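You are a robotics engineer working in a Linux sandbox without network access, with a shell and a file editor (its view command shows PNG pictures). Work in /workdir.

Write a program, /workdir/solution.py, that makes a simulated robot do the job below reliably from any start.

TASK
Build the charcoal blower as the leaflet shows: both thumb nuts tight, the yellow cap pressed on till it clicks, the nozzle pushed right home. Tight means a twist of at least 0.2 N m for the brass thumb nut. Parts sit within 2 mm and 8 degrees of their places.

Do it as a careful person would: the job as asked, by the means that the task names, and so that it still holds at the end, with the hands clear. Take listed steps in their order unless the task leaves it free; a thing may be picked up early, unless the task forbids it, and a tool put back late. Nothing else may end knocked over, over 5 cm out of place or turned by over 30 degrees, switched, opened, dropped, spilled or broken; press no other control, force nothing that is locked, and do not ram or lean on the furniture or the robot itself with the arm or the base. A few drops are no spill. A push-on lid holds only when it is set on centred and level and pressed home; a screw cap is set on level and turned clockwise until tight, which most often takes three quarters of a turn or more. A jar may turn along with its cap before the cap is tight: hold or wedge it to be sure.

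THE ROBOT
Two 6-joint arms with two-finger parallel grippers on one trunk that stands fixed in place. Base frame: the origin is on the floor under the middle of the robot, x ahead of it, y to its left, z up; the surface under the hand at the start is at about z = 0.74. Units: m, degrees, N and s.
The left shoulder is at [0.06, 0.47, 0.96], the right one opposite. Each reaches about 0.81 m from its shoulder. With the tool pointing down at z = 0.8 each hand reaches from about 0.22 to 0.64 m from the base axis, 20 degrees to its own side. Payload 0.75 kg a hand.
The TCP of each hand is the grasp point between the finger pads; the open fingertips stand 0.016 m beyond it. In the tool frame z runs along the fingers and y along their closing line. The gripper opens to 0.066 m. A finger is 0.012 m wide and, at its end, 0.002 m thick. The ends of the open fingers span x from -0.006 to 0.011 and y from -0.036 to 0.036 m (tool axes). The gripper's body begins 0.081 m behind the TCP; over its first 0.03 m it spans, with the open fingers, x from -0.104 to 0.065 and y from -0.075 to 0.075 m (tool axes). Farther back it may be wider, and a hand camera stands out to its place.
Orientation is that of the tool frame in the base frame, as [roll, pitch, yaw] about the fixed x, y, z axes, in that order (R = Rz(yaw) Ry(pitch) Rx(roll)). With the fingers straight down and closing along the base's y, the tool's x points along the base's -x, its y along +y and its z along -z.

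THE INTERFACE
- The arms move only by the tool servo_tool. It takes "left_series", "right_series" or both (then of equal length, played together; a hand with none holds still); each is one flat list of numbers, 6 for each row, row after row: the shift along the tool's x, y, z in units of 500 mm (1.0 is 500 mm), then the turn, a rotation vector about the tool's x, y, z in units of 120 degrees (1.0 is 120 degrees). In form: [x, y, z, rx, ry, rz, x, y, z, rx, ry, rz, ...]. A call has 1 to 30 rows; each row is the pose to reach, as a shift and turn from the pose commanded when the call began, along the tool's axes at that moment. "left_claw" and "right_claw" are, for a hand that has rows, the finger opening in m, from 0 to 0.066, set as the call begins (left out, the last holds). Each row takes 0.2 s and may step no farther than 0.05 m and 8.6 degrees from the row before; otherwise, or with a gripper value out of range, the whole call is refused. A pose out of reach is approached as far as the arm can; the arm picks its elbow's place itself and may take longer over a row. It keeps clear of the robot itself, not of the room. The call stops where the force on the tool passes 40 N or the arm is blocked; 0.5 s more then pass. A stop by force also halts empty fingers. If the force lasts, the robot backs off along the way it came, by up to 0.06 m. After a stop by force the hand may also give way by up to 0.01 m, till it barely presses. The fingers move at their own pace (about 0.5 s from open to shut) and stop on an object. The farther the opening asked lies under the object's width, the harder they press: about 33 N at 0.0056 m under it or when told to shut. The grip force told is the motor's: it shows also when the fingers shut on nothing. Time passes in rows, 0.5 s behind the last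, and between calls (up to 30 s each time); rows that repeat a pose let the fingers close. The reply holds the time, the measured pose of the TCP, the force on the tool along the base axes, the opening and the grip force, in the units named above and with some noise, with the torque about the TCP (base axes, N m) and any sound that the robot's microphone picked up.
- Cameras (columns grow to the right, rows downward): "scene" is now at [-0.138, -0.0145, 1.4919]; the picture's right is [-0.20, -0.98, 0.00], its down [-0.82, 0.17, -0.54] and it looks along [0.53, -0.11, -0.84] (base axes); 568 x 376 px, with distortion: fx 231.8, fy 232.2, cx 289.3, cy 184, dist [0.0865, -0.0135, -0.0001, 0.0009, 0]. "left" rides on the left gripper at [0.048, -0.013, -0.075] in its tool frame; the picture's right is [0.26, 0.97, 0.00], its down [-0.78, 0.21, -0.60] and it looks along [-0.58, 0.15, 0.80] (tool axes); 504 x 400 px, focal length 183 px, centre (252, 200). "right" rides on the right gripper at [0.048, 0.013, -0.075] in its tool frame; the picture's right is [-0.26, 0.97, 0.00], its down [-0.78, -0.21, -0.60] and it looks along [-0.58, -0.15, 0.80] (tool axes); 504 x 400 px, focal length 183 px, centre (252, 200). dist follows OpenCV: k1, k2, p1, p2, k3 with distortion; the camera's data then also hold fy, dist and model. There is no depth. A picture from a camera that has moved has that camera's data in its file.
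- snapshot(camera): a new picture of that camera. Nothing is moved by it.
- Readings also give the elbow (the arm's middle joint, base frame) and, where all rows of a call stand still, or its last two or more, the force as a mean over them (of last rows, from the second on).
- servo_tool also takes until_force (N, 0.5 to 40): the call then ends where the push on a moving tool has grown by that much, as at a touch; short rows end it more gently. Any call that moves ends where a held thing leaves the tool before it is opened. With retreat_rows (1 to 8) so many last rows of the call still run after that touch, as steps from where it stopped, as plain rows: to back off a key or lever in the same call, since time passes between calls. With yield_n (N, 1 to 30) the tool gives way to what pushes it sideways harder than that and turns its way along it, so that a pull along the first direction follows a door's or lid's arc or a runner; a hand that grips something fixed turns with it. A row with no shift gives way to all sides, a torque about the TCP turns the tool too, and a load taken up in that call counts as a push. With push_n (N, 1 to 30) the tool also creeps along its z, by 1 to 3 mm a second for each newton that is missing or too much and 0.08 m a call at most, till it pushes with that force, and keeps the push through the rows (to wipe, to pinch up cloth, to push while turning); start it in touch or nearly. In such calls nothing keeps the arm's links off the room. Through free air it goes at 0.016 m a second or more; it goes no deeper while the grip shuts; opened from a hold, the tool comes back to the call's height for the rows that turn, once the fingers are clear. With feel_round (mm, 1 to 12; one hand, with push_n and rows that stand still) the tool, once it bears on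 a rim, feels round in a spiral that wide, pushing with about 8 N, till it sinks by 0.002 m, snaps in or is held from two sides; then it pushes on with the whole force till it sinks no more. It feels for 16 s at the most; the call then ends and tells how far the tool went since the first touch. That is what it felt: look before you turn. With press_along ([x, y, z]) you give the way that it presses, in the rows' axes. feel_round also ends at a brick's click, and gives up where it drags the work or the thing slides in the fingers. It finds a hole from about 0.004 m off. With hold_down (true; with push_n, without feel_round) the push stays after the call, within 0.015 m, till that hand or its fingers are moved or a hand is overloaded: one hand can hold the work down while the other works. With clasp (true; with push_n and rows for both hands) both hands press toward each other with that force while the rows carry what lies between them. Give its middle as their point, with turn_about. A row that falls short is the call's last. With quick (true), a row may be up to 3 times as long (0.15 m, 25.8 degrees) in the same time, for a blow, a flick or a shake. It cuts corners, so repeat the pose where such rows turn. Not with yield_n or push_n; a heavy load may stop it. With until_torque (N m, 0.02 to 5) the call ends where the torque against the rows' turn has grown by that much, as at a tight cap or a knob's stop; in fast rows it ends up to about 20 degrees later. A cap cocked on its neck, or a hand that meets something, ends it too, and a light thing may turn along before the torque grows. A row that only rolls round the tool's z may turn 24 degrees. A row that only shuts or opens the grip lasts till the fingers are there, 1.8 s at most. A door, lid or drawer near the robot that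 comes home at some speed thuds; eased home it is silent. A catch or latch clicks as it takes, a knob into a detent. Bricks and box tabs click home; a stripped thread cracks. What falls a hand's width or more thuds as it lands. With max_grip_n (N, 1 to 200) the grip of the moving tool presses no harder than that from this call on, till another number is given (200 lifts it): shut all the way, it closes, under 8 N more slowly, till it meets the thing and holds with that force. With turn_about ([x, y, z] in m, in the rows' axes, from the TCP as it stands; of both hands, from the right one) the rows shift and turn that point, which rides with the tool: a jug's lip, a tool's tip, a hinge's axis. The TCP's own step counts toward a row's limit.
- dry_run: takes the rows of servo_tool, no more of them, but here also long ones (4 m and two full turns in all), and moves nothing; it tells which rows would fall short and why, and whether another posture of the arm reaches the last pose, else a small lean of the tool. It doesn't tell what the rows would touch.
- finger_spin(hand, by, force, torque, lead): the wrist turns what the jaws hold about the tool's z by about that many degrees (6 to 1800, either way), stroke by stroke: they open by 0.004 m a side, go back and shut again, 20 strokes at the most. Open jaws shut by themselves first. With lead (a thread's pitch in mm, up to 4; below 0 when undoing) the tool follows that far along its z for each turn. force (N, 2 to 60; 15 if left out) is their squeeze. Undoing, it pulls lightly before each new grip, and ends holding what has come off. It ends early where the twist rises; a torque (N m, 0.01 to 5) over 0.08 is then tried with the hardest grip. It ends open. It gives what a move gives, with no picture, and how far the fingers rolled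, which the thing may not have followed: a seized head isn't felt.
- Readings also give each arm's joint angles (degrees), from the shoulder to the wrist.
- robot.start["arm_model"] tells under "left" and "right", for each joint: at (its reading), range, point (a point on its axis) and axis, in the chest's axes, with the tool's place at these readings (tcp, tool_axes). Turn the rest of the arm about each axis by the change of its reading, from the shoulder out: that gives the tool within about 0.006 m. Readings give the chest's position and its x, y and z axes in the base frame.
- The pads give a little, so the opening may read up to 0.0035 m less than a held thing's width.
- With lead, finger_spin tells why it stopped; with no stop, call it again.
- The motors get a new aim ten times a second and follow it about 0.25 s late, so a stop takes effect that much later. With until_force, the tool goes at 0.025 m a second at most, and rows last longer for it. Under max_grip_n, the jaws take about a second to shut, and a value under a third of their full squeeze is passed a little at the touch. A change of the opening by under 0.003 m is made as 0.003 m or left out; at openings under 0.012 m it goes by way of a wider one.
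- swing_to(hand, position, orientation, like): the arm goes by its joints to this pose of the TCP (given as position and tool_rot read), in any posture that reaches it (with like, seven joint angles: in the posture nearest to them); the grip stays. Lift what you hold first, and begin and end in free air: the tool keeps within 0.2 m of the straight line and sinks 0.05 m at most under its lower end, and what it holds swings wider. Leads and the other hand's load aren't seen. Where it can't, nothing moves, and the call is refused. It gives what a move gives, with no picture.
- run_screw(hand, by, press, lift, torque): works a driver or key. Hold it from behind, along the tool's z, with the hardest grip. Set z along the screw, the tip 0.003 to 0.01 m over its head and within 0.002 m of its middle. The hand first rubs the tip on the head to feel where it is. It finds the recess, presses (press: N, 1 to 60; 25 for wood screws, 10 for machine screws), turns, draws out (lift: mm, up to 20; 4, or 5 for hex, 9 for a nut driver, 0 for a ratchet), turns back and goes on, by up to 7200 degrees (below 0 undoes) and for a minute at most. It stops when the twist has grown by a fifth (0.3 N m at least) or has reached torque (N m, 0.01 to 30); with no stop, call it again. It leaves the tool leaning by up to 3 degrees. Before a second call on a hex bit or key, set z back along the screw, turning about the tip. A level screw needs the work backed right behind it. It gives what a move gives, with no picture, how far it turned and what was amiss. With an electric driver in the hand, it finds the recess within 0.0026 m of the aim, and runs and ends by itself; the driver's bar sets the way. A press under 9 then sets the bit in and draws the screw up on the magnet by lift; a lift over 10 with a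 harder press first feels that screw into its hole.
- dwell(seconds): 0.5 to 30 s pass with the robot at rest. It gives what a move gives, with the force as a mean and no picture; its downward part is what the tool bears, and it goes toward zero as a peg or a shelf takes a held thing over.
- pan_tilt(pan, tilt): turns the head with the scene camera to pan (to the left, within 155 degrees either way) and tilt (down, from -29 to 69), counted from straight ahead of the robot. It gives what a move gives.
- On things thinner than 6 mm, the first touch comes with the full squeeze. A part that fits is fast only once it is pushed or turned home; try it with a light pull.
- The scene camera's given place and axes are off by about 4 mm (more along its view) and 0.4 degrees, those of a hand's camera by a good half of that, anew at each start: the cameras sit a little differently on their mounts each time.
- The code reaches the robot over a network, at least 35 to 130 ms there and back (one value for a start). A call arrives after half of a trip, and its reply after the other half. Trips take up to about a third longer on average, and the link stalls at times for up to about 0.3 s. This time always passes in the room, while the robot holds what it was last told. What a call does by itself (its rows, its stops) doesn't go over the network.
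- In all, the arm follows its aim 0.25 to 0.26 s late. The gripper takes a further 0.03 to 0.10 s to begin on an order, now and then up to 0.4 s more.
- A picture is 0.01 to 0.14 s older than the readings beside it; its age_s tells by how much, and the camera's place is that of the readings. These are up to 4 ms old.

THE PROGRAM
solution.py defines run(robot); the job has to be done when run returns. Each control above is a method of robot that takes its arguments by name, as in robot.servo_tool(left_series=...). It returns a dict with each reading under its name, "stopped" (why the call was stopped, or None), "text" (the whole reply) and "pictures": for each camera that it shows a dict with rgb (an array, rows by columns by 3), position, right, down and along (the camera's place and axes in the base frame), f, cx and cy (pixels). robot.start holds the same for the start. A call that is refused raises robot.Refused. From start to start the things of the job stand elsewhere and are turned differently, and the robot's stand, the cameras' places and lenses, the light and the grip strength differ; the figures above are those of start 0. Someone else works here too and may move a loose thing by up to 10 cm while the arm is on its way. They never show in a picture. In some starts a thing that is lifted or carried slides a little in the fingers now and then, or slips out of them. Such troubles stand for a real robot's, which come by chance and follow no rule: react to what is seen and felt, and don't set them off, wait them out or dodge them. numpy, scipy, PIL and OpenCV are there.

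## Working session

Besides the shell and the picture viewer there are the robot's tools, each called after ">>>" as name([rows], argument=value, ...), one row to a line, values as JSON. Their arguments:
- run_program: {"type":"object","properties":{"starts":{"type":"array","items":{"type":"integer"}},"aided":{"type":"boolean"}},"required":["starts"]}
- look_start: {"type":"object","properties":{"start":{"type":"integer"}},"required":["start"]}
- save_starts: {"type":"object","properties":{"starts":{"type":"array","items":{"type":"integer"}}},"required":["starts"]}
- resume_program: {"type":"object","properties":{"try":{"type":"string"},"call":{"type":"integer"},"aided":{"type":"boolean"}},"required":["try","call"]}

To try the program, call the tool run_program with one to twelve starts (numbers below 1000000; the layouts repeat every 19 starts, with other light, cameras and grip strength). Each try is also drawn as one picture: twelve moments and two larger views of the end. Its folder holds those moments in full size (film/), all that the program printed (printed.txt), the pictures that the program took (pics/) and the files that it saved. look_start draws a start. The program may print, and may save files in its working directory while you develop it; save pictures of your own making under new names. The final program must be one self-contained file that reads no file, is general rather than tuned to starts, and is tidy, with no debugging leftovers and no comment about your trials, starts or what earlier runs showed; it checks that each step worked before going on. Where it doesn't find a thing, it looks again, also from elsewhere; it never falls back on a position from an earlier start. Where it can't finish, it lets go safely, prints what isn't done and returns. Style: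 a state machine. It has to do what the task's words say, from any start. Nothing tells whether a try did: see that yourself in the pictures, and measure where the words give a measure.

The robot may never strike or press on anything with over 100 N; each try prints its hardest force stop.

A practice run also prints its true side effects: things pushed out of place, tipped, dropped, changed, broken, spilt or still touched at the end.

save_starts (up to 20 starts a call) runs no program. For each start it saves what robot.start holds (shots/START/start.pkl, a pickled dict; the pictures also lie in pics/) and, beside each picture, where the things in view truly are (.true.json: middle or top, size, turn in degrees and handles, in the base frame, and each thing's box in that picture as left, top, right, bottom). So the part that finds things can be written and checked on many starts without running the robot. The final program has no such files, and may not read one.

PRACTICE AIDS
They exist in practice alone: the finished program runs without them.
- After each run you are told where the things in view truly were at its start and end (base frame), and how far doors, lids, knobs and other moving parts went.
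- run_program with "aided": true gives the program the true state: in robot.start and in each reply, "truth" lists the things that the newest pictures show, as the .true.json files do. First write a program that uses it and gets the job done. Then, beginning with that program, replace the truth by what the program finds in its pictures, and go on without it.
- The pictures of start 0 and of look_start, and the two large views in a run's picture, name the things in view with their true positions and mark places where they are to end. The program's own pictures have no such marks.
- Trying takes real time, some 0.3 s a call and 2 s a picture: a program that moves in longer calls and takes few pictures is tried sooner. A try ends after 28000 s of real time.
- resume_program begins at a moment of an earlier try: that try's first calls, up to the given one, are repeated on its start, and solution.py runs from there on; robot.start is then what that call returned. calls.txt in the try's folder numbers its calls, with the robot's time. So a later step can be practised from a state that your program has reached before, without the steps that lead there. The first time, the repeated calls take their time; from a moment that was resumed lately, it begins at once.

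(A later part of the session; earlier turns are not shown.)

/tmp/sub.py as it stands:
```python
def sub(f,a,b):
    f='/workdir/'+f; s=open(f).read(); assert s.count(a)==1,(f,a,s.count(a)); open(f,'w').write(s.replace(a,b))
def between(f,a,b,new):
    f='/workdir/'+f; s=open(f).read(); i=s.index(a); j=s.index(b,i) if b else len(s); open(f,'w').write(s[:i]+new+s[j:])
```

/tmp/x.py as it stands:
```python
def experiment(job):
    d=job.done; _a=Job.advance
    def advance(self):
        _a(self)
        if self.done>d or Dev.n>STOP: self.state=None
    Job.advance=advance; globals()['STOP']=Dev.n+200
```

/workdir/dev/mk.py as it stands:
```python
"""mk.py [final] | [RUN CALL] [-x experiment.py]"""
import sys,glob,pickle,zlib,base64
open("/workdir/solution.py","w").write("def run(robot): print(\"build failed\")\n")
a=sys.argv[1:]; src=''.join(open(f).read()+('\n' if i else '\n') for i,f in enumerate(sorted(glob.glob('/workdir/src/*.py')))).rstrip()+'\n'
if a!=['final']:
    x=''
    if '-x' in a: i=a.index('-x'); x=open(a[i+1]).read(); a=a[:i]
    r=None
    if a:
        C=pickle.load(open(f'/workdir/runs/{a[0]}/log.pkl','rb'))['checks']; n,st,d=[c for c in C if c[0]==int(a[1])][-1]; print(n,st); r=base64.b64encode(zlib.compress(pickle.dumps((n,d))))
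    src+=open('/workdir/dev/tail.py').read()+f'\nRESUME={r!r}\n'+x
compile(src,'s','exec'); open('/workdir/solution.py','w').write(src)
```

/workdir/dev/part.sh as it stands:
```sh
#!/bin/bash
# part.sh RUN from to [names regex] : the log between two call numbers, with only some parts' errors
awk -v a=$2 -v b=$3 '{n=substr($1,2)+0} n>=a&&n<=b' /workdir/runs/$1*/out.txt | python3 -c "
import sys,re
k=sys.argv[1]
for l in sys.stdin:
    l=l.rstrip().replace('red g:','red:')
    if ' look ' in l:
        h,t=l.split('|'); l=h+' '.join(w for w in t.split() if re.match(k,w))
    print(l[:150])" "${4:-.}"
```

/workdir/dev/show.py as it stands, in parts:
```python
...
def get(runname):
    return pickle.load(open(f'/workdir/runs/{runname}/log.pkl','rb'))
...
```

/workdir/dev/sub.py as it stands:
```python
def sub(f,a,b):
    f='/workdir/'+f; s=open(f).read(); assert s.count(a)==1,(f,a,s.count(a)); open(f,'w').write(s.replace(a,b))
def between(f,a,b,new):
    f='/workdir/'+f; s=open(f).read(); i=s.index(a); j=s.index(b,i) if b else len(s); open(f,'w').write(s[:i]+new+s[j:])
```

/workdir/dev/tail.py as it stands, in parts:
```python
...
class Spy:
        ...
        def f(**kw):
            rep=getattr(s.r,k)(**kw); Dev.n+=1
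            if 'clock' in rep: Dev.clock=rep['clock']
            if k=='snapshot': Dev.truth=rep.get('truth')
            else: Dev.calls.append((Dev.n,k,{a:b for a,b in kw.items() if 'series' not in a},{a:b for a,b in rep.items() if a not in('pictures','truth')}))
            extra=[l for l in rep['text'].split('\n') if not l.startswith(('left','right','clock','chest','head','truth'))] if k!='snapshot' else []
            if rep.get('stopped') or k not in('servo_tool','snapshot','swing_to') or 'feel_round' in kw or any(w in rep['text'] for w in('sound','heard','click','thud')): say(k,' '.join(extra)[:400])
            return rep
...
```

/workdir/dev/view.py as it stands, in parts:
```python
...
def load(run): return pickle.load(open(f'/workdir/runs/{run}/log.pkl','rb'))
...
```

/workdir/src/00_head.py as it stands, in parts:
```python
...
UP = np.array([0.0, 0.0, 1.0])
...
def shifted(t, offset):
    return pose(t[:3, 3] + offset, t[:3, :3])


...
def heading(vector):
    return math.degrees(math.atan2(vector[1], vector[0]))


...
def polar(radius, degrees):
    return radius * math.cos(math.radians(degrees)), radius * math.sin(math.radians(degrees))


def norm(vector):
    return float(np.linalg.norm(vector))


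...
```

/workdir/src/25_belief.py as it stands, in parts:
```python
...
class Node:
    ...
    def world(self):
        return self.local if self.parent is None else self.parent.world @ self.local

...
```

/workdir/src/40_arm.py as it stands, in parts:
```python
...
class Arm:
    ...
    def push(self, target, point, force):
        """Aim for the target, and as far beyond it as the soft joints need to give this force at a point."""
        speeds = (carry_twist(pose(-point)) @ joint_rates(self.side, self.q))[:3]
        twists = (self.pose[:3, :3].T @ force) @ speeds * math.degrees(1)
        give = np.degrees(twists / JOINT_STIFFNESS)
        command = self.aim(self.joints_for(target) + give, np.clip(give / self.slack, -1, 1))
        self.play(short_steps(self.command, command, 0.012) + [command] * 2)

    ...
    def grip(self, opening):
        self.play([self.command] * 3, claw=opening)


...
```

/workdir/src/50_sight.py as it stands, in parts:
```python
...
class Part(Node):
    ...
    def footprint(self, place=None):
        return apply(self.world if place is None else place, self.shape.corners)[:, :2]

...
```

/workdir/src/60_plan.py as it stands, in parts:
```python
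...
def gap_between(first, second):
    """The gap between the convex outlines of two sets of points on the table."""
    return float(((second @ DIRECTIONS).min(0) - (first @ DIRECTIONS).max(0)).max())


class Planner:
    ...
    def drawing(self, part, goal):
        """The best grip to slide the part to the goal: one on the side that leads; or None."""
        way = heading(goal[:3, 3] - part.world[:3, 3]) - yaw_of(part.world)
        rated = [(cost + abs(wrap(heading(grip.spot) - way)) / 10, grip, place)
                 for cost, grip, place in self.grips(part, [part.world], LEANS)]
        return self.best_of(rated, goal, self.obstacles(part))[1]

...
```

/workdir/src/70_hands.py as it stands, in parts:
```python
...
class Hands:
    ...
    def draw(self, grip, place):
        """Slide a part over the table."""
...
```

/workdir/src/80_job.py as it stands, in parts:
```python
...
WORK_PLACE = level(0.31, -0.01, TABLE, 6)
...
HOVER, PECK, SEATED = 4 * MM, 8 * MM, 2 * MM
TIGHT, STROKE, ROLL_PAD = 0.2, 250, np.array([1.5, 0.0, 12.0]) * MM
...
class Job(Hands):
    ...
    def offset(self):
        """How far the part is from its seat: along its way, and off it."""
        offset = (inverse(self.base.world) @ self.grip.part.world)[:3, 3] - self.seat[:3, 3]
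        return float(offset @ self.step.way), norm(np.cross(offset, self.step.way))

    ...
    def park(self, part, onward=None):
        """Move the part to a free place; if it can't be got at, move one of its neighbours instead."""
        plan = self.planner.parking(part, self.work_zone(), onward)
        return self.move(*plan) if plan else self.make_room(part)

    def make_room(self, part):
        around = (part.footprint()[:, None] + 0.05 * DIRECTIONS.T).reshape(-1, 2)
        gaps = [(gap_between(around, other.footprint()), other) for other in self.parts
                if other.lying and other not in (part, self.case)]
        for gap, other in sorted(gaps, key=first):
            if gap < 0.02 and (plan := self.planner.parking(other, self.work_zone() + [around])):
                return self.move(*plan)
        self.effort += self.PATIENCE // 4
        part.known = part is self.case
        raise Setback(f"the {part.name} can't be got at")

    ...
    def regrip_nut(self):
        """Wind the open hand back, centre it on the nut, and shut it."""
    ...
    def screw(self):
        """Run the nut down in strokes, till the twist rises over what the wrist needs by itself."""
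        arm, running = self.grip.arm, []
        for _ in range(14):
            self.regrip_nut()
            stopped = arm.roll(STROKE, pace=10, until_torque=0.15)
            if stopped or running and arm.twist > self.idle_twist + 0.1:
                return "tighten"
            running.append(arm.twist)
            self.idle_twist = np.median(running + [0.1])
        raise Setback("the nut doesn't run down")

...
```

```bash
cd /workdir/dev; python3 - <<'E'
from show import *
D=get('056_start203'); L=D['looks']
for c in D['calls']:
    if 380<=c[0]<=402: print(c[0],c[1],{k:v for k,v in c[2].items() if k not in('position','orientation')},*[c[3].get('left_'+k) for k in('position','tool_rot','finger_gap','ft_force','moment')],c[3].get('stopped'),c[3].get('heard'),[l for l in c[3]['text'].split('\n') if not l.startswith(('left','right','clock','chest','head','truth'))])
E
python3 show.py 056_start203 87 88 89 90 99 100 f=all c=3
```

```text
380 servo_tool {} [0.3588, -0.0494, 0.8162] [-178.7, -1.6, -143.1] 0.0238 [-5.8, 9.0, 3.0] [-0.21, -0.14, -0.03] None None []
382 servo_tool {'left_claw': 0.0394} [0.3591, -0.0477, 0.811] [-179.7, -1.1, -143.1] 0.0399 [-5.8, 11.0, 0.7] [-0.04, -0.01, -0.07] None None []
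383 servo_tool {} [0.3576, -0.047, 0.8543] [179.8, -0.9, -143.4] 0.0399 [4.3, -6.8, -1.1] [0.03, 0.06, 0.03] None None []
385 servo_tool {'left_claw': 0.0394} [0.3574, -0.0471, 0.8548] [179.8, -0.9, -143.5] 0.0399 [3.7, -5.6, -1.3] [0.05, 0.02, -0.02] None None []
386 servo_tool {} [0.3591, -0.0486, 0.8066] [-179.0, -2.8, -143.0] 0.0399 [3.2, -6.1, -0.5] [0.07, 0.01, 0.04] None None []
387 swing_to {'hand': 'left'} [0.3591, -0.0485, 0.8071] [-179.0, -2.8, -143.0] 0.0399 [4.0, -6.7, -0.1] [-0.04, 0.04, -0.03] None None []
388 servo_tool {'until_torque': 0.3} [0.3586, -0.0467, 0.8073] [179.3, -2.6, -114.3] 0.0399 [-4.1, 7.4, -0.6] [-0.07, 0.01, -0.04] None None []
390 servo_tool {} [0.3561, -0.0488, 0.8117] [179.8, -2.9, -114.1] 0.0399 [7.8, -11.9, -2.7] [0.05, 0.01, -0.08] None None []
391 servo_tool {} [0.3562, -0.0492, 0.8137] [-179.9, -3.2, -114.1] 0.0399 [5.1, -8.8, -1.5] [-0.01, -0.02, 0.06] None None []
392 servo_tool {'left_claw': 0.0} [0.3565, -0.0486, 0.8142] [-179.9, -3.2, -114.0] 0.0238 [-0.3, 1.3, 0.3] [-0.1, -0.06, -0.01] None None []
393 servo_tool {'until_torque': 0.15} [0.3565, -0.0497, 0.8208] [176.5, 0.8, -4.0] 0.0238 [0.7, -0.8, -0.3] [0.0, -0.05, 0.01] None None []
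394 servo_tool {'left_claw': 0.0394} [0.3566, -0.0489, 0.821] [176.6, 0.9, -4.1] 0.0396 [-4.2, 6.8, -1.0] [-0.08, -0.01, 0.06] None None []
395 swing_to {'hand': 'left'} [0.3558, -0.048, 0.8165] [176.8, 1.0, -4.0] 0.0396 [7.1, -11.1, -0.8] [0.01, 0.04, 0.0] None None []
396 servo_tool {'until_torque': 0.3} [0.3561, -0.0484, 0.8184] [-179.7, -3.4, -114.7] 0.0396 [5.4, -8.8, -0.5] [0.03, 0.04, -0.08] None None []
398 servo_tool {} [0.3566, -0.0487, 0.8157] [-179.5, -3.5, -114.6] 0.0396 [-6.0, 10.8, -0.6] [-0.07, 0.0, 0.1] None None []
399 servo_tool {'left_claw': 0.0} [0.3567, -0.0487, 0.8158] [-179.4, -3.4, -114.6] 0.0053 [-4.2, 8.6, 0.8] [-0.02, 0.05, 0.06] None None []
400 servo_tool {'left_claw': 0.0173} [0.3561, -0.0489, 0.8159] [-179.6, -3.5, -114.6] 0.0172 [-5.5, 9.5, 1.4] [-0.03, -0.06, -0.02] None None []
401 servo_tool {} [0.3557, -0.0478, 0.8682] [-179.6, -3.5, -114.8] 0.0172 [-0.9, 2.9, -1.7] [-0.03, -0.04, -0.04] None None []
87 case:s0.74,c0.27,h0.81,u2.2 plate:s0.73,c0.91,h0.89,u2.5 fan:s0.45,c0.96,h0.79,u0.2 nut:s0.73,c0.95,h1.01,u1.0
88 case:s0.78,c0.46,h0.87,u1.7 plate:s0.79,c1.00,h0.52,u1.4 nut:s0.76,c0.98,h1.00,u1.7
89 case:s0.77,c0.45,h0.86,u0.7 plate:s0.75,c1.00,h0.53,u1.4
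90 case:s0.72,c0.34,h0.78,u1.6 plate:s0.81,c0.97,h0.65,u2.0
99
100
```

View /workdir/viz/a.png

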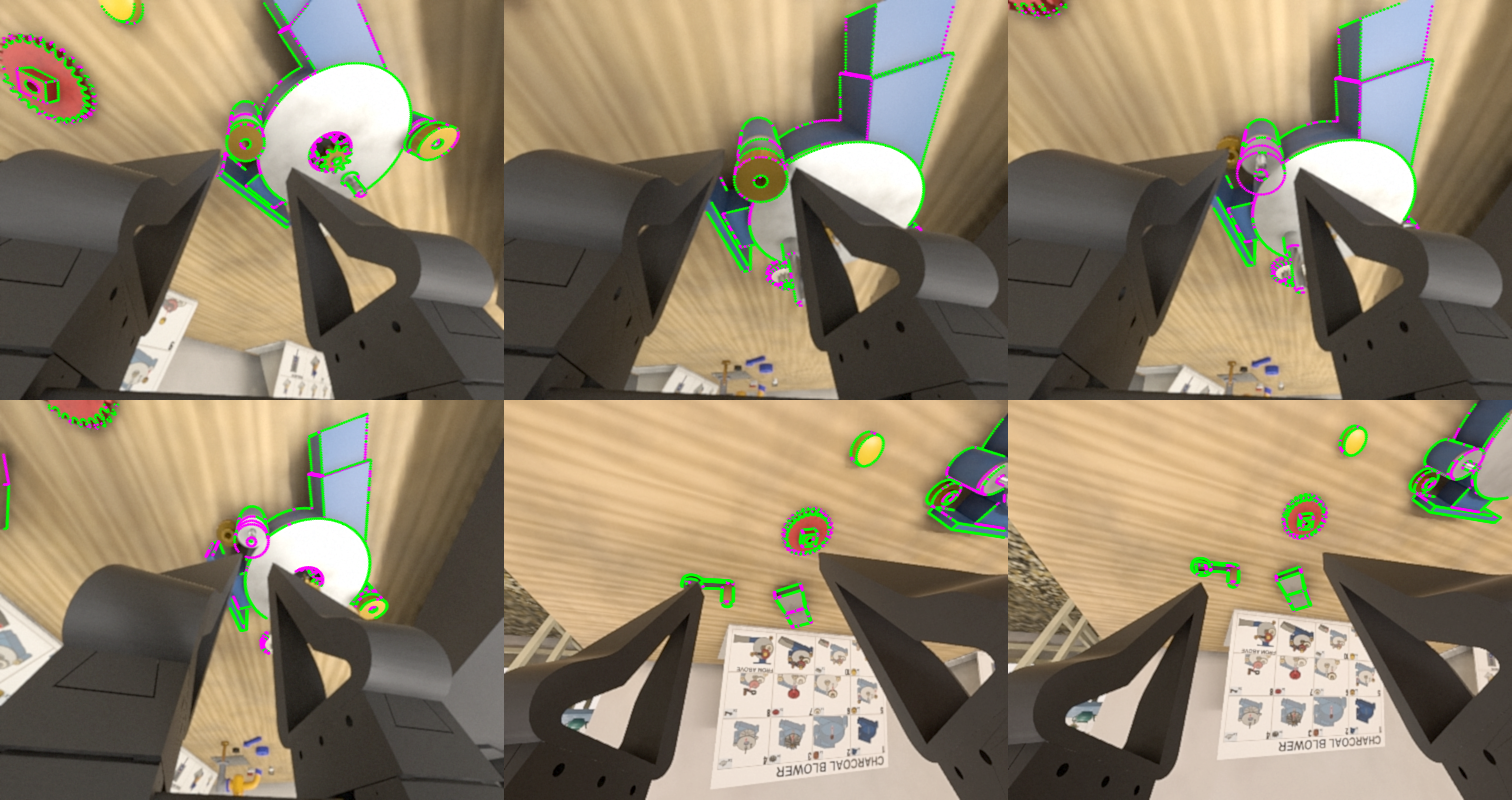

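```bash
cd /workdir/dev; cat > strokes.py <<'E'
"""strokes.py RUN.. : how the hand moves during a stroke"""
from show import *
rows=[]
for d in sorted(sum((glob.glob(f'/workdir/runs/{r}*') for r in sys.argv[1:]),[])):
    try: C=pickle.load(open(d+'/log.pkl','rb'))['calls']
    except Exception: continue
    last=-99
    for i,c in enumerate(C):
        if c[2].get('until_torque')==0.15:
            j=i-1
            while not any('claw' in k for k in C[j][2]): j-=1
            s=[k for k in C[j][2] if 'claw' in k][0].split('_')[0]; P=lambda k:np.array(C[k][3][s+'_position'])*1000
            k=i-1
            while C[k][2].get('until_torque')!=0.3: k-=1
            rows.append((d[-3:],c[0],s[0],c[0]-last>30,(P(i)-P(j)),(P(j-1)-P(k))[2],j-1-k,bool(c[3]['stopped']),C[j-1][3][s+'_ft_force'][:2])); last=c[0]
R=[r for r in rows if not r[7]]
dz=np.array([r[4][2] for r in R]); pre=np.array([r[5] for r in R]); n=np.array([r[6] for r in R]); f=np.array([r[3] for r in R])
print(len(R),'dz pct',np.percentile(dz,[0,1,5,25,50,75,95,99,100]).round(1)); print('first',f.sum(),np.percentile(dz[f],[0,1,5,25,50,75,95,99,100]).round(1))
print('dxy',np.percentile([norm(r[4][:2]) for r in R],[50,75,95,99,100]).round(1))
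for lo,hi in((-20,-2),(-2,-0.5),(-0.5,0.5),(0.5,2),(2,4),(4,20)):
    m=(pre>lo)&(pre<=hi)
    if m.any(): print('settle dz',lo,hi,m.sum(),np.percentile(dz[m],[0,5,50,95,100]).round(1))
print([(r[0],r[1],r[2],r[3],r[4].round(1).tolist(),round(r[5],1)) for r in R if r[4][2]>2.5])
E
python3 strokes.py 050 051 056 044 045
```

```text
Traceback (most recent call last):
  File "/workdir/dev/strokes.py", line 14, in <module>
    while C[k][2].get('until_torque')!=0.3: k-=1
          ~^^^
IndexError: list index out of range
```

```bash
cd /workdir/dev; sed -i "s/while C\[k\]\[2\].get('until_torque')!=0.3: k-=1/while C[k][1]!='swing_to': k-=1\n            k+=1/" strokes.py; python3 strokes.py 050 051 056 044 045
```

```text
944 dz pct [-1.2 -1.  -0.9 -0.7 -0.6 -0.4 -0.2  1.4  6.6]
first 116 [-1.  -0.9 -0.9 -0.7 -0.5 -0.4  1.7  2.9  6.6]
dxy [1.3 2.  3.2 4.2 6.5]
settle dz -20 -2 138 [-1.2 -0.9 -0.6  0.1  3. ]
settle dz -2 -0.5 237 [-1.1 -0.9 -0.6 -0.2  1.8]
settle dz -0.5 0.5 463 [-1.2 -0.9 -0.6 -0.2  1.8]
settle dz 0.5 2 83 [-1.  -0.9 -0.6 -0.2  1.8]
settle dz 2 4 21 [-0.9 -0.8 -0.5 -0.2 -0.2]
settle dz 4 20 2 [-0.7 -0.3  2.9  6.2  6.6]
[('194', 421, 'r', True, [1.7, -0.7, 3.0], np.float64(-2.1)), ('203', 393, 'l', True, [0.0, -1.1, 6.6], np.float64(6.4))]
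```

```bash
cd /workdir && PYTHONPATH=/tmp python3 - <<'E'
from sub import *
f='src/80_job.py'
sub(f,'''        """Run the nut down in strokes, till the twist rises over what the wrist needs by itself."""
        arm, running = self.grip.arm, []
        for _ in range(14):
            self.regrip_nut()
''','''        """Run the nut down in strokes, till the twist rises over what the wrist needs by itself.
        The hand bears down lightly until the thread has caught."""
        arm, running = self.grip.arm, []
        for stroke in range(14):
            self.regrip_nut()
            if stroke < 2 and self.offset()[0] > 2 * SEATED:
                arm.push(arm.pose, ROLL_PAD, -1.5 * UP)
''')
sub(f,'''    def make_room(self, part):
        around''','''    def make_room(self, part):
        """Move a neighbour away from the part: a loose one, or else the case."""
        around''')
sub(f,'''        self.effort += self.PATIENCE // 4
''','''        if part is not self.case and gap_between(around, self.case.footprint()) < -0.03:
            away = heading(self.case.world[:3, 3] - part.centre)
            place = shifted(self.case.world, (*polar(0.05, away), 0))
            if norm((place - WORK_PLACE)[:2, 3]) < 0.09 and (grip := self.planner.drawing(self.case, place)):
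                return self.draw(grip, place)
        self.effort += self.PATIENCE // 4
''')
sub(f,'''        """Move the part to a free place; if it can't be got at, move one of its neighbours instead."""''','''        """Move the part to a free place, if it can be got at."""''')
E
python3 dev/mk.py 056_start203 423 -x /tmp/x.py; grep -n "^\[423\]" runs/056_start203/out.txt; python3 - <<'E'
import pickle
print([(c[0],c[1]) for c in pickle.load(open('/workdir/runs/056_start203/log.pkl','rb'))['checks'] if c[0]>380])
E
```

```text
423 recover
193:[423]  look 99 r +nut | nut:-6,-10,15,t180
194:[423] == take_stock t=678
195:[423] == fetch t=678
196:[423] >> Setback in fetch: the nut can't be got at.
197:[423] == recover t=678
[(382, 'check'), (384, 'screw'), (399, 'recover'), (402, 'take_stock'), (402, 'check'), (408, 'recover'), (411, 'take_stock'), (411, 'search'), (423, 'take_stock'), (423, 'fetch'), (423, 'recover'), (426, 'take_stock'), (426, 'fetch'), (426, 'recover'), (429, 'take_stock'), (429, 'fetch'), (429, 'recover'), (431, 'end')]
```

```bash
cd /workdir && python3 dev/mk.py 056_start203 411 -x /tmp/x.py
```

```text
411 search
```

>>> resume_program(try="056_start203", call=411, aided=true)

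```text
start 203: the program ran to its end; ended at 1023 s after 220 calls; force stops 0; side effects: bl nut0 is still touched; picture: runs/057_start203/film.png
truly, at the start (base frame, m): bronze bush middle [0.461, -0.238, 0.745], turned -63.0 degrees; fan wheel middle [0.39, 0.351, 0.761], turned -63.0 degrees; blower side plate middle [0.58, 0.332, 0.765], turned 83.0 degrees; cream double gear middle [0.463, 0.098, 0.75], turned 178.0 degrees; red crank gear middle [0.466, -0.165, 0.75], turned 110.0 degrees; blower crank middle [0.586, -0.276, 0.761], turned 98.0 degrees; blower nozzle middle [0.594, -0.125, 0.757], turned -141.0 degrees; brass thumb nut middle [0.434, 0.182, 0.747], turned -58.0 degrees; brass thumb nut middle [0.492, 0.223, 0.747], turned -24.0 degrees; yellow crank cap middle [0.377, -0.045, 0.747], turned 175.0 degrees; blue blower case middle [0.587, 0.055, 0.77], turned -90.0 degrees
truly, at the end (base frame, m): fan wheel middle [0.318, -0.013, 0.776], turned -125.0 degrees; blower side plate middle [0.312, -0.02, 0.805], turned -91.0 degrees; cream double gear middle [0.354, 0.144, 0.75], turned 178.0 degrees; red crank gear middle [0.466, -0.165, 0.75], turned 110.0 degrees; blower crank middle [0.586, -0.276, 0.761], turned 98.0 degrees; blower nozzle middle [0.594, -0.125, 0.757], turned -141.0 degrees; brass thumb nut middle [0.354, -0.075, 0.792], turned -128.0 degrees; brass thumb nut middle [0.26, 0.029, 0.791], turned -109.0 degrees; yellow crank cap middle [0.376, -0.153, 0.747], turned 175.0 degrees; blue blower case middle [0.325, -0.038, 0.77], turned -91.0 degrees; blue faucet lever middle [0.478, 0.602, 0.746], turned -140.0 degrees; blue gland nut middle [0.46, 0.69, 0.748], turned -90.0 degrees; black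 seat ring middle [0.55, 0.68, 0.745], turned -90.0 degrees; blower leaflet middle [0.798, -0.016, 0.873], turned -90.0 degrees
```

```bash
cd /workdir && bash dev/part.sh 057_start203 0 9999 'nut|case' | cut -c1-200; cd dev; python3 strokes.py 057
```

```text
[411] == search t=0
[415]  look 0 r case:-7,-9,0,0d
[417]  look 1 r 
[419]  look 2 r 
[421]  look 3 r 
[423]  look 4 r +nut nut:-6,-10,15,t180
[423] == take_stock t=676
[423] == fetch t=676
[423] take case left lean 12 askew -32 rough [0.31 0.  ]
[427]  look 5 l case:-7,-8,1,0d
[430]  look 6 l case:-7,-8,1,0d
[436]   gap 7.9 of 7.3
[445]  look 7 l case:-7,-6,0,-1d
[445] == take_stock t=706
[445] == clear_way t=706
[445] take nut right lean 150 askew -8 rough [ 0.38 -0.05]
[449]  look 8 r nut:-6,-8,15,t180
[452]  look 9 r case:-6,-6,0,-1d nut:-7,-8,15,t180
[456]   gap 23.8 of 25.4
[459]  look 10 r nut:-12,-3,19,t98
[464]  look 11 r +nut nut:-12,-2,15,t90
[464] == take_stock t=742
[464] == draw_case t=742
[464] take case right lean 0 askew 51 rough [0.28 0.02]
[466]  look 12 r case:-7,-7,0,-1d
[470]  look 13 r case:-7,-7,0,-1d
[475]   gap 7.9 of 7.3
[482]  look 14 r case:-6,-8,0,-0d
[482] == take_stock t=770
[482] == fetch t=770
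[482] take nut right lean -30 askew 99 rough [ 0.41 -0.23]
[484]  look 15 r nut:-12,-3,15,t90
[488]  look 16 r nut:-12,-3,15,t90
[492]   gap 23.4 of 25.4
[496]  look 17 r nut:-7,-9,1,t1
[501]  look 18 r nut:-7,-9,-0
[501] == take_stock t=804
[501] == fetch t=804
[501] take nut right lean 0 askew 0  [ 0.41 -0.24]
[503]  look 19 r nut:-6,-9,-0
[509]  look 20 r nut:-7,-9,-0
[512]   gap 23.4 of 25.4
[513] == line_up t=821
[515]  look 21 r case:-7,-8,0,-1d nut:-7,-8,-0
[517]  look 22 r case:-7,-8,0,-1d nut:-6,-7,0,t1
[522]  look 23 r case:-7,-8,0,-1d nut:-7,-8,1,t1
[523]  look 24 r case:-7,-8,0,-1d nut:-7,-8,0,t1
[523]   off [-0.2  0.1 16.2] yaw -0.0 tilt 0.3
[523] == enter t=832
[525]  look 25 r case:-7,-8,0,-1d nut:-6,-8,1,t2
[526]   off [-1.  -1.4 10.2] yaw 0.0 tilt 0.6
[526] == line_up t=839
[528]  look 26 r case:-7,-8,0,-0d nut:-7,-8,1,t1
[530]  look 27 r case:-7,-8,0,-0d nut:-7,-8,1,t1
[534]  look 28 r case:-7,-8,0,-0d nut:-7,-7,1,t2
[539]  look 29 r case:-7,-8,0,-0d nut:-7,-7,1,t1
[539]   off [-0.3 -0.  16.5] yaw -0.0 tilt 0.3
[539] == enter t=852
[541]  look 30 r case:-7,-8,0,-0d nut:-7,-8,1,t2
[542]   off [-1.2 -0.9 12.9] yaw -0.0 tilt 0.2
[542] == line_up t=858
[544]  look 31 r case:-7,-8,0,-0d nut:-7,-7,1,t3
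[546]  look 32 r case:-7,-8,0,-0d nut:-6,-8,1,t3
[554]  look 33 r case:-7,-8,0,-0d nut:-7,-7,1,t3
[558]  look 34 r case:-7,-8,0,-0d nut:-6,-8,1,t3
[558]   off [-0.3 -0.4 16.3] yaw 0.0 tilt 0.4
[558] == enter t=874
[560]  look 35 r case:-7,-8,0,-0d nut:-7,-8,1
[561]   off [-0.   0.   6.5] yaw 0.0 tilt 0.1
[561] == check t=881
[563]  look 36 r case:-7,-8,0,-0d nut:-7,-7,1
[563]   off [ 0.  -0.1  6.5] yaw -0.0 tilt 0.2
[563] == screw t=883
[568]  look 37 r case:-7,-7,0,-0d nut:-7,-7,-0
[579]  look 38 r case:-7,-7,0,-1d nut:-7,-7,0
[587]  look 39 r case:-7,-7,0,-1d nut:-6,-8,-0
[594]  look 40 r case:-7,-7,0,0d nut:-6,-8,-0
[601]  look 41 r case:-6,-8,0,-0d nut:-5,-8,0
[609]  look 42 r case:-6,-8,0,-0d nut:-5,-9,-0
[616]  look 43 r case:-6,-8,0,-1d nut:-6,-8,0
[622]  look 44 r case:-7,-9,0,0d nut:-6,-8,0
[629]  look 45 r case:-7,-8,0,0d nut:-6,-8,-0
[631] servo_tool stopped in row 19 (right hand): the torque grew by the amount asked; the commanded pose is now the measured one
[631]   off [ 0.4 -0.3  0.5] yaw 0.0 tilt 0.5
[631] done real 320 sim 1023 looks 46
8 dz pct [-0.9 -0.9 -0.9 -0.7 -0.6 -0.5 -0.3 -0.3 -0.3]
first 1 [-0.6 -0.6 -0.6 -0.6 -0.6 -0.6 -0.6 -0.6 -0.6]
dxy [1.9 3.4 3.7 3.8 3.8]
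settle dz -2 -0.5 2 [-0.9 -0.9 -0.8 -0.7 -0.7]
settle dz -0.5 0.5 4 [-0.8 -0.8 -0.5 -0.3 -0.3]
settle dz 0.5 2 2 [-0.6 -0.6 -0.5 -0.5 -0.5]
[]
```

```bash
cd /workdir && python3 dev/mk.py
```

```text
(no output)
```

>>> run_program(starts=[210,211,212,213,214,215,216,222,225,228,242,247], aided=true)

```text
start 210: the program ran to its end; ended at 1257 s after 849 calls; force stops 0; side effects: none; picture: runs/058_start210/film.png
truly, at the start (base frame, m): bronze bush middle [0.412, -0.152, 0.745], turned 142.0 degrees; fan wheel middle [0.424, 0.405, 0.761], turned -17.0 degrees; blower side plate middle [0.61, 0.288, 0.765], turned -32.0 degrees; cream double gear middle [0.42, -0.077, 0.75], turned 87.0 degrees; red crank gear middle [0.658, -0.188, 0.75], turned -102.0 degrees; blower crank middle [0.512, -0.096, 0.761], turned -38.0 degrees; blower nozzle middle [0.624, -0.301, 0.757], turned 87.0 degrees; brass thumb nut middle [0.463, 0.163, 0.747], turned -33.0 degrees; brass thumb nut middle [0.352, 0.061, 0.747], turned -23.0 degrees; yellow crank cap middle [0.362, 0.114, 0.747], turned 161.0 degrees; blue blower case middle [0.587, 0.055, 0.77], turned -90.0 degrees
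truly, at the end (base frame, m): fan wheel middle [0.302, -0.003, 0.776], turned -84.0 degrees; blower side plate middle [0.296, -0.011, 0.805], turned -86.0 degrees; cream double gear middle [0.299, 0.03, 0.797], turned 94.0 degrees; red crank gear middle [0.333, 0.013, 0.809], turned 4.0 degrees; blower crank middle [0.334, -0.013, 0.829], turned -86.0 degrees; blower nozzle middle [0.271, -0.135, 0.758], turned -87.0 degrees; brass thumb nut middle [0.24, 0.034, 0.791], turned -128.0 degrees; brass thumb nut middle [0.343, -0.062, 0.791], turned -88.0 degrees; yellow crank cap middle [0.333, 0.013, 0.828], turned 165.0 degrees; blue faucet lever middle [0.478, 0.602, 0.746], turned -140.0 degrees; blue gland nut middle [0.46, 0.69, 0.748], turned -90.0 degrees; brass spindle middle [0.57, 0.61, 0.766], turned -90.0 degrees; black seat ring middle [0.55, 0.68, 0.745], turned -90.0 degrees

start 211: the program ran to its end; ended at 1093 s after 695 calls; force stops 0; side effects: none; picture: runs/058_start211/film.png
truly, at the start (base frame, m): bronze bush middle [0.429, 0.118, 0.745], turned -61.0 degrees; fan wheel middle [0.552, 0.271, 0.761], turned 41.0 degrees; blower side plate middle [0.749, 0.294, 0.765], turned 143.0 degrees; cream double gear middle [0.446, -0.178, 0.75], turned -80.0 degrees; red crank gear middle [0.296, -0.154, 0.75], turned -137.0 degrees; blower crank middle [0.608, -0.243, 0.761], turned -27.0 degrees; blower nozzle middle [0.488, -0.37, 0.757], turned -64.0 degrees; brass thumb nut middle [0.378, 0.082, 0.747], turned 15.0 degrees; brass thumb nut middle [0.472, -0.089, 0.747], turned 19.0 degrees; yellow crank cap middle [0.472, -0.238, 0.747], turned 172.0 degrees; blue blower case middle [0.587, -0.045, 0.77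], turned -90.0 degrees
truly, at the end (base frame, m): fan wheel middle [0.311, -0.012, 0.776], turned -13.0 degrees; blower side plate middle [0.306, -0.021, 0.805], turned -86.0 degrees; cream double gear middle [0.309, 0.021, 0.797], turned -86.0 degrees; red crank gear middle [0.343, 0.004, 0.809], turned -84.0 degrees; blower crank middle [0.345, -0.021, 0.829], turned -84.0 degrees; blower nozzle middle [0.281, -0.145, 0.758], turned -85.0 degrees; brass thumb nut middle [0.249, 0.024, 0.791], turned -21.0 degrees; brass thumb nut middle [0.352, -0.071, 0.792], turned 9.0 degrees; yellow crank cap middle [0.342, 0.004, 0.828], turned -124.0 degrees; blue faucet lever middle [0.478, 0.502, 0.746], turned -140.0 degrees; blue gland nut middle [0.46, 0.59, 0.748], turned -90.0 degrees; brass spindle middle [0.57, 0.51, 0.766], turned -90.0 degrees; black seat ring middle [0.55, 0.58, 0.745], turned -90.0 degrees

start 212: the program ran to its end; ended at 1461 s after 1003 calls; force stops 0; side effects: none; picture: runs/058_start212/film.png
truly, at the start (base frame, m): bronze bush middle [0.466, -0.41, 0.745], turned 83.0 degrees; fan wheel middle [0.463, 0.023, 0.761], turned 100.0 degrees; blower side plate middle [0.702, 0.195, 0.765], turned -22.0 degrees; cream double gear middle [0.491, -0.325, 0.75], turned 57.0 degrees; red crank gear middle [0.764, -0.43, 0.75], turned 11.0 degrees; blower crank middle [0.295, -0.325, 0.761], turned 49.0 degrees; blower nozzle middle [0.631, -0.429, 0.757], turned 56.0 degrees; brass thumb nut middle [0.327, -0.009, 0.747], turned -91.0 degrees; brass thumb nut middle [0.335, -0.144, 0.747], turned -165.0 degrees; yellow crank cap middle [0.403, -0.208, 0.747], turned 164.0 degrees; blue blower case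 middle [0.587, -0.145, 0.77], turned -90.0 degrees
truly, at the end (base frame, m): fan wheel middle [0.304, -0.015, 0.776], turned 81.0 degrees; blower side plate middle [0.297, -0.022, 0.805], turned -99.0 degrees; cream double gear middle [0.309, 0.018, 0.797], turned 81.0 degrees; red crank gear middle [0.338, -0.007, 0.809], turned 82.0 degrees; blower crank middle [0.335, -0.032, 0.829], turned -98.0 degrees; blower nozzle middle [0.245, -0.137, 0.758], turned -98.0 degrees; brass thumb nut middle [0.252, 0.035, 0.791], turned -125.0 degrees; brass thumb nut middle [0.331, -0.082, 0.791], turned 89.0 degrees; yellow crank cap middle [0.338, -0.007, 0.828], turned -144.0 degrees; blue gland nut middle [0.46, 0.49, 0.748], turned -90.0 degrees; blue faucet lever middle [0.478, 0.402, 0.746], turned -140.0 degrees; black seat ring middle [0.55, 0.48, 0.745], turned -90.0 degrees; brass spindle middle [0.57, 0.41, 0.766], turned -90.0 degrees

start 213: the program ran to its end; ended at 1120 s after 705 calls; force stops 0; side effects: none; picture: runs/058_start213/film.png
truly, at the start (base frame, m): bronze bush middle [0.46, -0.002, 0.745], turned -36.0 degrees; fan wheel middle [0.314, 0.143, 0.761], turned 163.0 degrees; blower side plate middle [0.565, 0.286, 0.765], turned -6.0 degrees; cream double gear middle [0.583, -0.361, 0.75], turned -1.0 degrees; red crank gear middle [0.397, -0.271, 0.75], turned -152.0 degrees; blower crank middle [0.632, -0.213, 0.761], turned 99.0 degrees; blower nozzle middle [0.52, -0.268, 0.757], turned -144.0 degrees; brass thumb nut middle [0.515, 0.119, 0.747], turned -80.0 degrees; brass thumb nut middle [0.342, -0.074, 0.747], turned -32.0 degrees; yellow crank cap middle [0.462, -0.055, 0.747], turned 88.0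 degrees; blue blower case middle [0.587, -0.045, 0.77], turned -90.0 degrees
truly, at the end (base frame, m): fan wheel middle [0.301, -0.007, 0.776], turned 131.0 degrees; blower side plate middle [0.296, -0.015, 0.805], turned -85.0 degrees; cream double gear middle [0.299, 0.027, 0.797], turned 95.0 degrees; red crank gear middle [0.332, 0.009, 0.809], turned -85.0 degrees; blower crank middle [0.335, -0.015, 0.829], turned -85.0 degrees; blower nozzle middle [0.273, -0.139, 0.758], turned -85.0 degrees; brass thumb nut middle [0.239, 0.029, 0.791], turned 173.0 degrees; brass thumb nut middle [0.343, -0.065, 0.791], turned -80.0 degrees; yellow crank cap middle [0.333, 0.01, 0.828], turned 138.0 degrees; blue faucet lever middle [0.478, 0.502, 0.746], turned -140.0 degrees; blue gland nut middle [0.46, 0.59, 0.748], turned -90.0 degrees; brass spindle middle [0.57, 0.51, 0.766], turned -90.0 degrees; black seat ring middle [0.55, 0.58, 0.745], turned -90.0 degrees

start 214: the program ran to its end; ended at 1341 s after 881 calls; force stops 0; side effects: none; picture: runs/058_start214/film.png
truly, at the start (base frame, m): bronze bush middle [0.57, -0.092, 0.745], turned 54.0 degrees; fan wheel middle [0.426, 0.246, 0.761], turned -30.0 degrees; blower side plate middle [0.61, 0.325, 0.765], turned 10.0 degrees; cream double gear middle [0.337, 0.095, 0.75], turned -6.0 degrees; red crank gear middle [0.641, -0.104, 0.75], turned 28.0 degrees; blower crank middle [0.396, -0.128, 0.761], turned -36.0 degrees; blower nozzle middle [0.574, -0.299, 0.757], turned 143.0 degrees; brass thumb nut middle [0.544, 0.208, 0.747], turned 59.0 degrees; brass thumb nut middle [0.433, 0.066, 0.747], turned -64.0 degrees; yellow crank cap middle [0.426, -0.014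, 0.747], turned -153.0 degrees; blue blower case middle [0.587, 0.055, 0.77], turned -90.0 degrees
truly, at the end (base frame, m): fan wheel middle [0.308, -0.002, 0.776], turned -85.0 degrees; blower side plate middle [0.303, -0.011, 0.805], turned -86.0 degrees; cream double gear middle [0.306, 0.031, 0.797], turned -86.0 degrees; red crank gear middle [0.339, 0.013, 0.809], turned 94.0 degrees; blower crank middle [0.341, -0.012, 0.829], turned -86.0 degrees; blower nozzle middle [0.279, -0.135, 0.758], turned -85.0 degrees; brass thumb nut middle [0.246, 0.034, 0.791], turned -23.0 degrees; brass thumb nut middle [0.35, -0.062, 0.792], turned -162.0 degrees; yellow crank cap middle [0.339, 0.013, 0.828], turned -115.0 degrees; blue faucet lever middle [0.478, 0.602, 0.746], turned -140.0 degrees; blue gland nut middle [0.46, 0.69, 0.748], turned -90.0 degrees; brass spindle middle [0.57, 0.61, 0.766], turned -90.0 degrees; black seat ring middle [0.55, 0.68, 0.745], turned -90.0 degrees

start 215: the program ran to its end; ended at 1220 s after 840 calls; force stops 0; side effects: none; picture: runs/058_start215/film.png
truly, at the start (base frame, m): bronze bush middle [0.614, -0.203, 0.745], turned 137.0 degrees; fan wheel middle [0.43, 0.203, 0.761], turned 63.0 degrees; blower side plate middle [0.634, 0.318, 0.765], turned 169.0 degrees; cream double gear middle [0.546, -0.19, 0.75], turned 19.0 degrees; red crank gear middle [0.279, -0.288, 0.75], turned 39.0 degrees; blower crank middle [0.312, -0.159, 0.761], turned 167.0 degrees; blower nozzle middle [0.618, -0.329, 0.757], turned 31.0 degrees; brass thumb nut middle [0.344, 0.072, 0.747], turned 87.0 degrees; brass thumb nut middle [0.415, 0.084, 0.747], turned 106.0 degrees; yellow crank cap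 middle [0.465, -0.146, 0.747], turned -33.0 degrees; blue blower case middle [0.587, -0.045, 0.77], turned -90.0 degrees
truly, at the end (base frame, m): fan wheel middle [0.303, -0.013, 0.776], turned 26.0 degrees; blower side plate middle [0.298, -0.022, 0.805], turned -83.0 degrees; cream double gear middle [0.298, 0.02, 0.797], turned 97.0 degrees; red crank gear middle [0.333, 0.004, 0.809], turned 97.0 degrees; blower crank middle [0.336, -0.021, 0.829], turned -83.0 degrees; blower nozzle middle [0.28, -0.147, 0.758], turned -82.0 degrees; brass thumb nut middle [0.239, 0.02, 0.791], turned -22.0 degrees; brass thumb nut middle [0.347, -0.07, 0.792], turned 122.0 degrees; yellow crank cap middle [0.333, 0.005, 0.829], turned 21.0 degrees; blue faucet lever middle [0.478, 0.502, 0.746], turned -140.0 degrees; blue gland nut middle [0.46, 0.59, 0.748], turned -90.0 degrees; brass spindle middle [0.57, 0.51, 0.766], turned -90.0 degrees; black seat ring middle [0.55, 0.58, 0.745], turned -90.0 degrees

start 216: the program ran to its end; ended at 1146 s after 728 calls; force stops 0; side effects: none; picture: runs/058_start216/film.png
truly, at the start (base frame, m): bronze bush middle [0.425, 0.067, 0.745], turned -165.0 degrees; fan wheel middle [0.322, 0.206, 0.761], turned 29.0 degrees; blower side plate middle [0.675, 0.372, 0.765], turned -135.0 degrees; cream double gear middle [0.354, -0.021, 0.75], turned -170.0 degrees; red crank gear middle [0.643, -0.354, 0.75], turned -146.0 degrees; blower crank middle [0.515, -0.274, 0.761], turned -35.0 degrees; blower nozzle middle [0.507, -0.19, 0.757], turned 173.0 degrees; brass thumb nut middle [0.475, 0.155, 0.747], turned 39.0 degrees; brass thumb nut middle [0.534, 0.156, 0.747], turned -28.0 degrees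; yellow crank cap middle [0.413, -0.133, 0.747], turned -131.0 degrees; blue blower case middle [0.587, 0.005, 0.77], turned -90.0 degrees
truly, at the end (base frame, m): fan wheel middle [0.287, -0.015, 0.776], turned -14.0 degrees; blower side plate middle [0.282, -0.022, 0.805], turned -86.0 degrees; cream double gear middle [0.284, 0.02, 0.797], turned -86.0 degrees; red crank gear middle [0.318, 0.002, 0.809], turned -174.0 degrees; blower crank middle [0.321, -0.023, 0.829], turned -84.0 degrees; blower nozzle middle [0.257, -0.147, 0.758], turned -86.0 degrees; brass thumb nut middle [0.329, -0.074, 0.792], turned 70.0 degrees; brass thumb nut middle [0.225, 0.022, 0.791], turned -93.0 degrees; yellow crank cap middle [0.318, 0.002, 0.828], turned -82.0 degrees; blue faucet lever middle [0.478, 0.552, 0.746], turned -140.0 degrees; blue gland nut middle [0.46, 0.64, 0.748], turned -90.0 degrees; brass spindle middle [0.57, 0.56, 0.766], turned -90.0 degrees

start 222: the program ran to its end; ended at 1153 s after 744 calls; force stops 0; side effects: none; picture: runs/058_start222/film.png
truly, at the start (base frame, m): bronze bush middle [0.461, -0.238, 0.745], turned -63.0 degrees; fan wheel middle [0.389, 0.351, 0.761], turned -63.0 degrees; blower side plate middle [0.58, 0.332, 0.765], turned 83.0 degrees; cream double gear middle [0.463, 0.098, 0.75], turned 178.0 degrees; red crank gear middle [0.466, -0.165, 0.75], turned 110.0 degrees; blower crank middle [0.586, -0.276, 0.761], turned 98.0 degrees; blower nozzle middle [0.594, -0.125, 0.757], turned -141.0 degrees; brass thumb nut middle [0.434, 0.182, 0.747], turned -58.0 degrees; brass thumb nut middle [0.492, 0.223, 0.747], turned -24.0 degrees; yellow crank cap middle [0.377, -0.045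, 0.747], turned 175.0 degrees; blue blower case middle [0.587, 0.055, 0.77], turned -90.0 degrees
truly, at the end (base frame, m): fan wheel middle [0.309, -0.001, 0.776], turned -126.0 degrees; blower side plate middle [0.302, -0.009, 0.805], turned -91.0 degrees; cream double gear middle [0.309, 0.033, 0.797], turned 89.0 degrees; red crank gear middle [0.341, 0.012, 0.809], turned 178.0 degrees; blower crank middle [0.341, -0.013, 0.829], turned -92.0 degrees; blower nozzle middle [0.267, -0.13, 0.758], turned -90.0 degrees; brass thumb nut middle [0.345, -0.064, 0.791], turned -140.0 degrees; brass thumb nut middle [0.25, 0.041, 0.791], turned -117.0 degrees; yellow crank cap middle [0.341, 0.013, 0.829], turned -140.0 degrees; blue faucet lever middle [0.478, 0.602, 0.746], turned -140.0 degrees; blue gland nut middle [0.46, 0.69, 0.748], turned -90.0 degrees; black seat ring middle [0.55, 0.68, 0.745], turned -90.0 degrees

start 225: the program ran to its end; ended at 1130 s after 736 calls; force stops 0; side effects: none; picture: runs/058_start225/film.png
truly, at the start (base frame, m): bronze bush middle [0.469, 0.099, 0.745], turned 71.0 degrees; fan wheel middle [0.459, 0.257, 0.761], turned 83.0 degrees; blower side plate middle [0.642, 0.231, 0.765], turned -99.0 degrees; cream double gear middle [0.443, -0.259, 0.75], turned -172.0 degrees; red crank gear middle [0.432, -0.01, 0.75], turned 122.0 degrees; blower crank middle [0.487, -0.115, 0.761], turned -45.0 degrees; blower nozzle middle [0.567, -0.271, 0.757], turned -131.0 degrees; brass thumb nut middle [0.403, 0.116, 0.747], turned -62.0 degrees; brass thumb nut middle [0.299, 0.11, 0.747], turned 66.0 degrees; yellow crank cap middle [0.357, 0.015, 0.747], turned -7.0 degrees; blue blower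 case middle [0.587, 0.055, 0.77], turned -90.0 degrees
truly, at the end (base frame, m): fan wheel middle [0.306, -0.002, 0.776], turned 24.0 degrees; blower side plate middle [0.301, -0.011, 0.805], turned -84.0 degrees; cream double gear middle [0.303, 0.031, 0.797], turned -84.0 degrees; red crank gear middle [0.337, 0.014, 0.809], turned -173.0 degrees; blower crank middle [0.34, -0.011, 0.829], turned -83.0 degrees; blower nozzle middle [0.28, -0.136, 0.758], turned -84.0 degrees; brass thumb nut middle [0.243, 0.032, 0.791], turned -140.0 degrees; brass thumb nut middle [0.349, -0.061, 0.792], turned -25.0 degrees; yellow crank cap middle [0.337, 0.014, 0.828], turned -32.0 degrees; blue faucet lever middle [0.478, 0.602, 0.746], turned -140.0 degrees; blue gland nut middle [0.46, 0.69, 0.748], turned -90.0 degrees; brass spindle middle [0.57, 0.61, 0.766], turned -90.0 degrees; black seat ring middle [0.55, 0.68, 0.745], turned -90.0 degrees

start 228: the program ran to its end; ended at 1191 s after 778 calls; force stops 0; side effects: none; picture: runs/058_start228/film.png
truly, at the start (base frame, m): fan wheel middle [0.338, 0.226, 0.761], turned 71.0 degrees; blower side plate middle [0.589, 0.18, 0.765], turned -90.0 degrees; cream double gear middle [0.379, -0.292, 0.75], turned 47.0 degrees; red crank gear middle [0.595, -0.232, 0.75], turned -54.0 degrees; blower crank middle [0.375, -0.184, 0.761], turned -137.0 degrees; blower nozzle middle [0.686, -0.202, 0.757], turned -80.0 degrees; brass thumb nut middle [0.389, 0.078, 0.747], turned -101.0 degrees; brass thumb nut middle [0.443, 0.112, 0.747], turned -70.0 degrees; yellow crank cap middle [0.445, -0.021, 0.747], turned 111.0 degrees; blue blower case middle [0.587, -0.045, 0.77], turned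 -90.0 degrees
truly, at the end (base frame, m): fan wheel middle [0.306, 0.001, 0.776], turned 52.0 degrees; blower side plate middle [0.3, -0.007, 0.805], turned -92.0 degrees; cream double gear middle [0.307, 0.035, 0.797], turned 88.0 degrees; red crank gear middle [0.338, 0.014, 0.809], turned 87.0 degrees; blower crank middle [0.337, -0.011, 0.829], turned -93.0 degrees; blower nozzle middle [0.263, -0.128, 0.758], turned -92.0 degrees; brass thumb nut middle [0.342, -0.062, 0.791], turned -161.0 degrees; brass thumb nut middle [0.248, 0.044, 0.791], turned -146.0 degrees; yellow crank cap middle [0.339, 0.014, 0.828], turned 153.0 degrees; blue faucet lever middle [0.478, 0.502, 0.746], turned -140.0 degrees; blue gland nut middle [0.46, 0.59, 0.748], turned -90.0 degrees; brass spindle middle [0.57, 0.51, 0.766], turned -90.0 degrees; black seat ring middle [0.55, 0.58, 0.745], turned -90.0 degrees

start 242: the program ran to its end; ended at 1337 s after 871 calls; force stops 0; side effects: none; picture: runs/058_start242/film.png
truly, at the start (base frame, m): bronze bush middle [0.361, 0.112, 0.745], turned 92.0 degrees; fan wheel middle [0.32, 0.214, 0.761], turned -133.0 degrees; blower side plate middle [0.592, 0.309, 0.765], turned -19.0 degrees; cream double gear middle [0.522, -0.368, 0.75], turned 94.0 degrees; red crank gear middle [0.287, -0.112, 0.75], turned 175.0 degrees; blower crank middle [0.766, -0.278, 0.761], turned 7.0 degrees; blower nozzle middle [0.65, -0.293, 0.757], turned 127.0 degrees; brass thumb nut middle [0.412, 0.011, 0.747], turned 41.0 degrees; brass thumb nut middle [0.324, 0.017, 0.747], turned -146.0 degrees; yellow crank cap middle [0.434, -0.104, 0.747], turned -104.0 degrees; blue blower case middle [0.587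, -0.045, 0.77], turned -90.0 degrees
truly, at the end (base frame, m): fan wheel middle [0.299, -0.003, 0.776], turned 167.0 degrees; blower side plate middle [0.294, -0.011, 0.805], turned -85.0 degrees; cream double gear middle [0.296, 0.031, 0.797], turned -85.0 degrees; red crank gear middle [0.33, 0.014, 0.809], turned -174.0 degrees; blower crank middle [0.333, -0.011, 0.829], turned -84.0 degrees; blower nozzle middle [0.272, -0.136, 0.758], turned -84.0 degrees; brass thumb nut middle [0.236, 0.032, 0.791], turned -1.0 degrees; brass thumb nut middle [0.342, -0.061, 0.791], turned -100.0 degrees; yellow crank cap middle [0.33, 0.014, 0.828], turned -51.0 degrees; blue faucet lever middle [0.478, 0.502, 0.746], turned -140.0 degrees; blue gland nut middle [0.46, 0.59, 0.748], turned -90.0 degrees; brass spindle middle [0.57, 0.51, 0.766], turned -90.0 degrees; black seat ring middle [0.55, 0.58, 0.745], turned -90.0 degrees

start 247: the program ran to its end; ended at 1176 s after 801 calls; force stops 0; side effects: none; picture: runs/058_start247/film.png
truly, at the start (base frame, m): bronze bush middle [0.462, -0.37, 0.745], turned -42.0 degrees; fan wheel middle [0.338, 0.226, 0.761], turned 71.0 degrees; blower side plate middle [0.589, 0.18, 0.765], turned -90.0 degrees; cream double gear middle [0.379, -0.292, 0.75], turned 47.0 degrees; red crank gear middle [0.595, -0.232, 0.75], turned -54.0 degrees; blower crank middle [0.375, -0.184, 0.761], turned -137.0 degrees; blower nozzle middle [0.686, -0.202, 0.757], turned -80.0 degrees; brass thumb nut middle [0.389, 0.078, 0.747], turned -101.0 degrees; brass thumb nut middle [0.443, 0.112, 0.747], turned -70.0 degrees; yellow crank cap middle [0.445, -0.021, 0.747], turned 111.0 degrees; blue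 blower case middle [0.587, -0.045, 0.77], turned -90.0 degrees
truly, at the end (base frame, m): fan wheel middle [0.299, -0.008, 0.776], turned 61.0 degrees; blower side plate middle [0.294, -0.017, 0.805], turned -82.0 degrees; cream double gear middle [0.294, 0.025, 0.797], turned -82.0 degrees; red crank gear middle [0.329, 0.01, 0.809], turned 9.0 degrees; blower crank middle [0.333, -0.015, 0.829], turned -81.0 degrees; blower nozzle middle [0.278, -0.142, 0.758], turned -82.0 degrees; brass thumb nut middle [0.235, 0.024, 0.791], turned -102.0 degrees; brass thumb nut middle [0.345, -0.064, 0.792], turned -77.0 degrees; yellow crank cap middle [0.329, 0.01, 0.828], turned 96.0 degrees; blue faucet lever middle [0.478, 0.502, 0.746], turned -140.0 degrees; blue gland nut middle [0.46, 0.59, 0.748], turned -90.0 degrees; brass spindle middle [0.57, 0.51, 0.766], turned -90.0 degrees; black seat ring middle [0.55, 0.58, 0.745], turned -90.0 degrees
```

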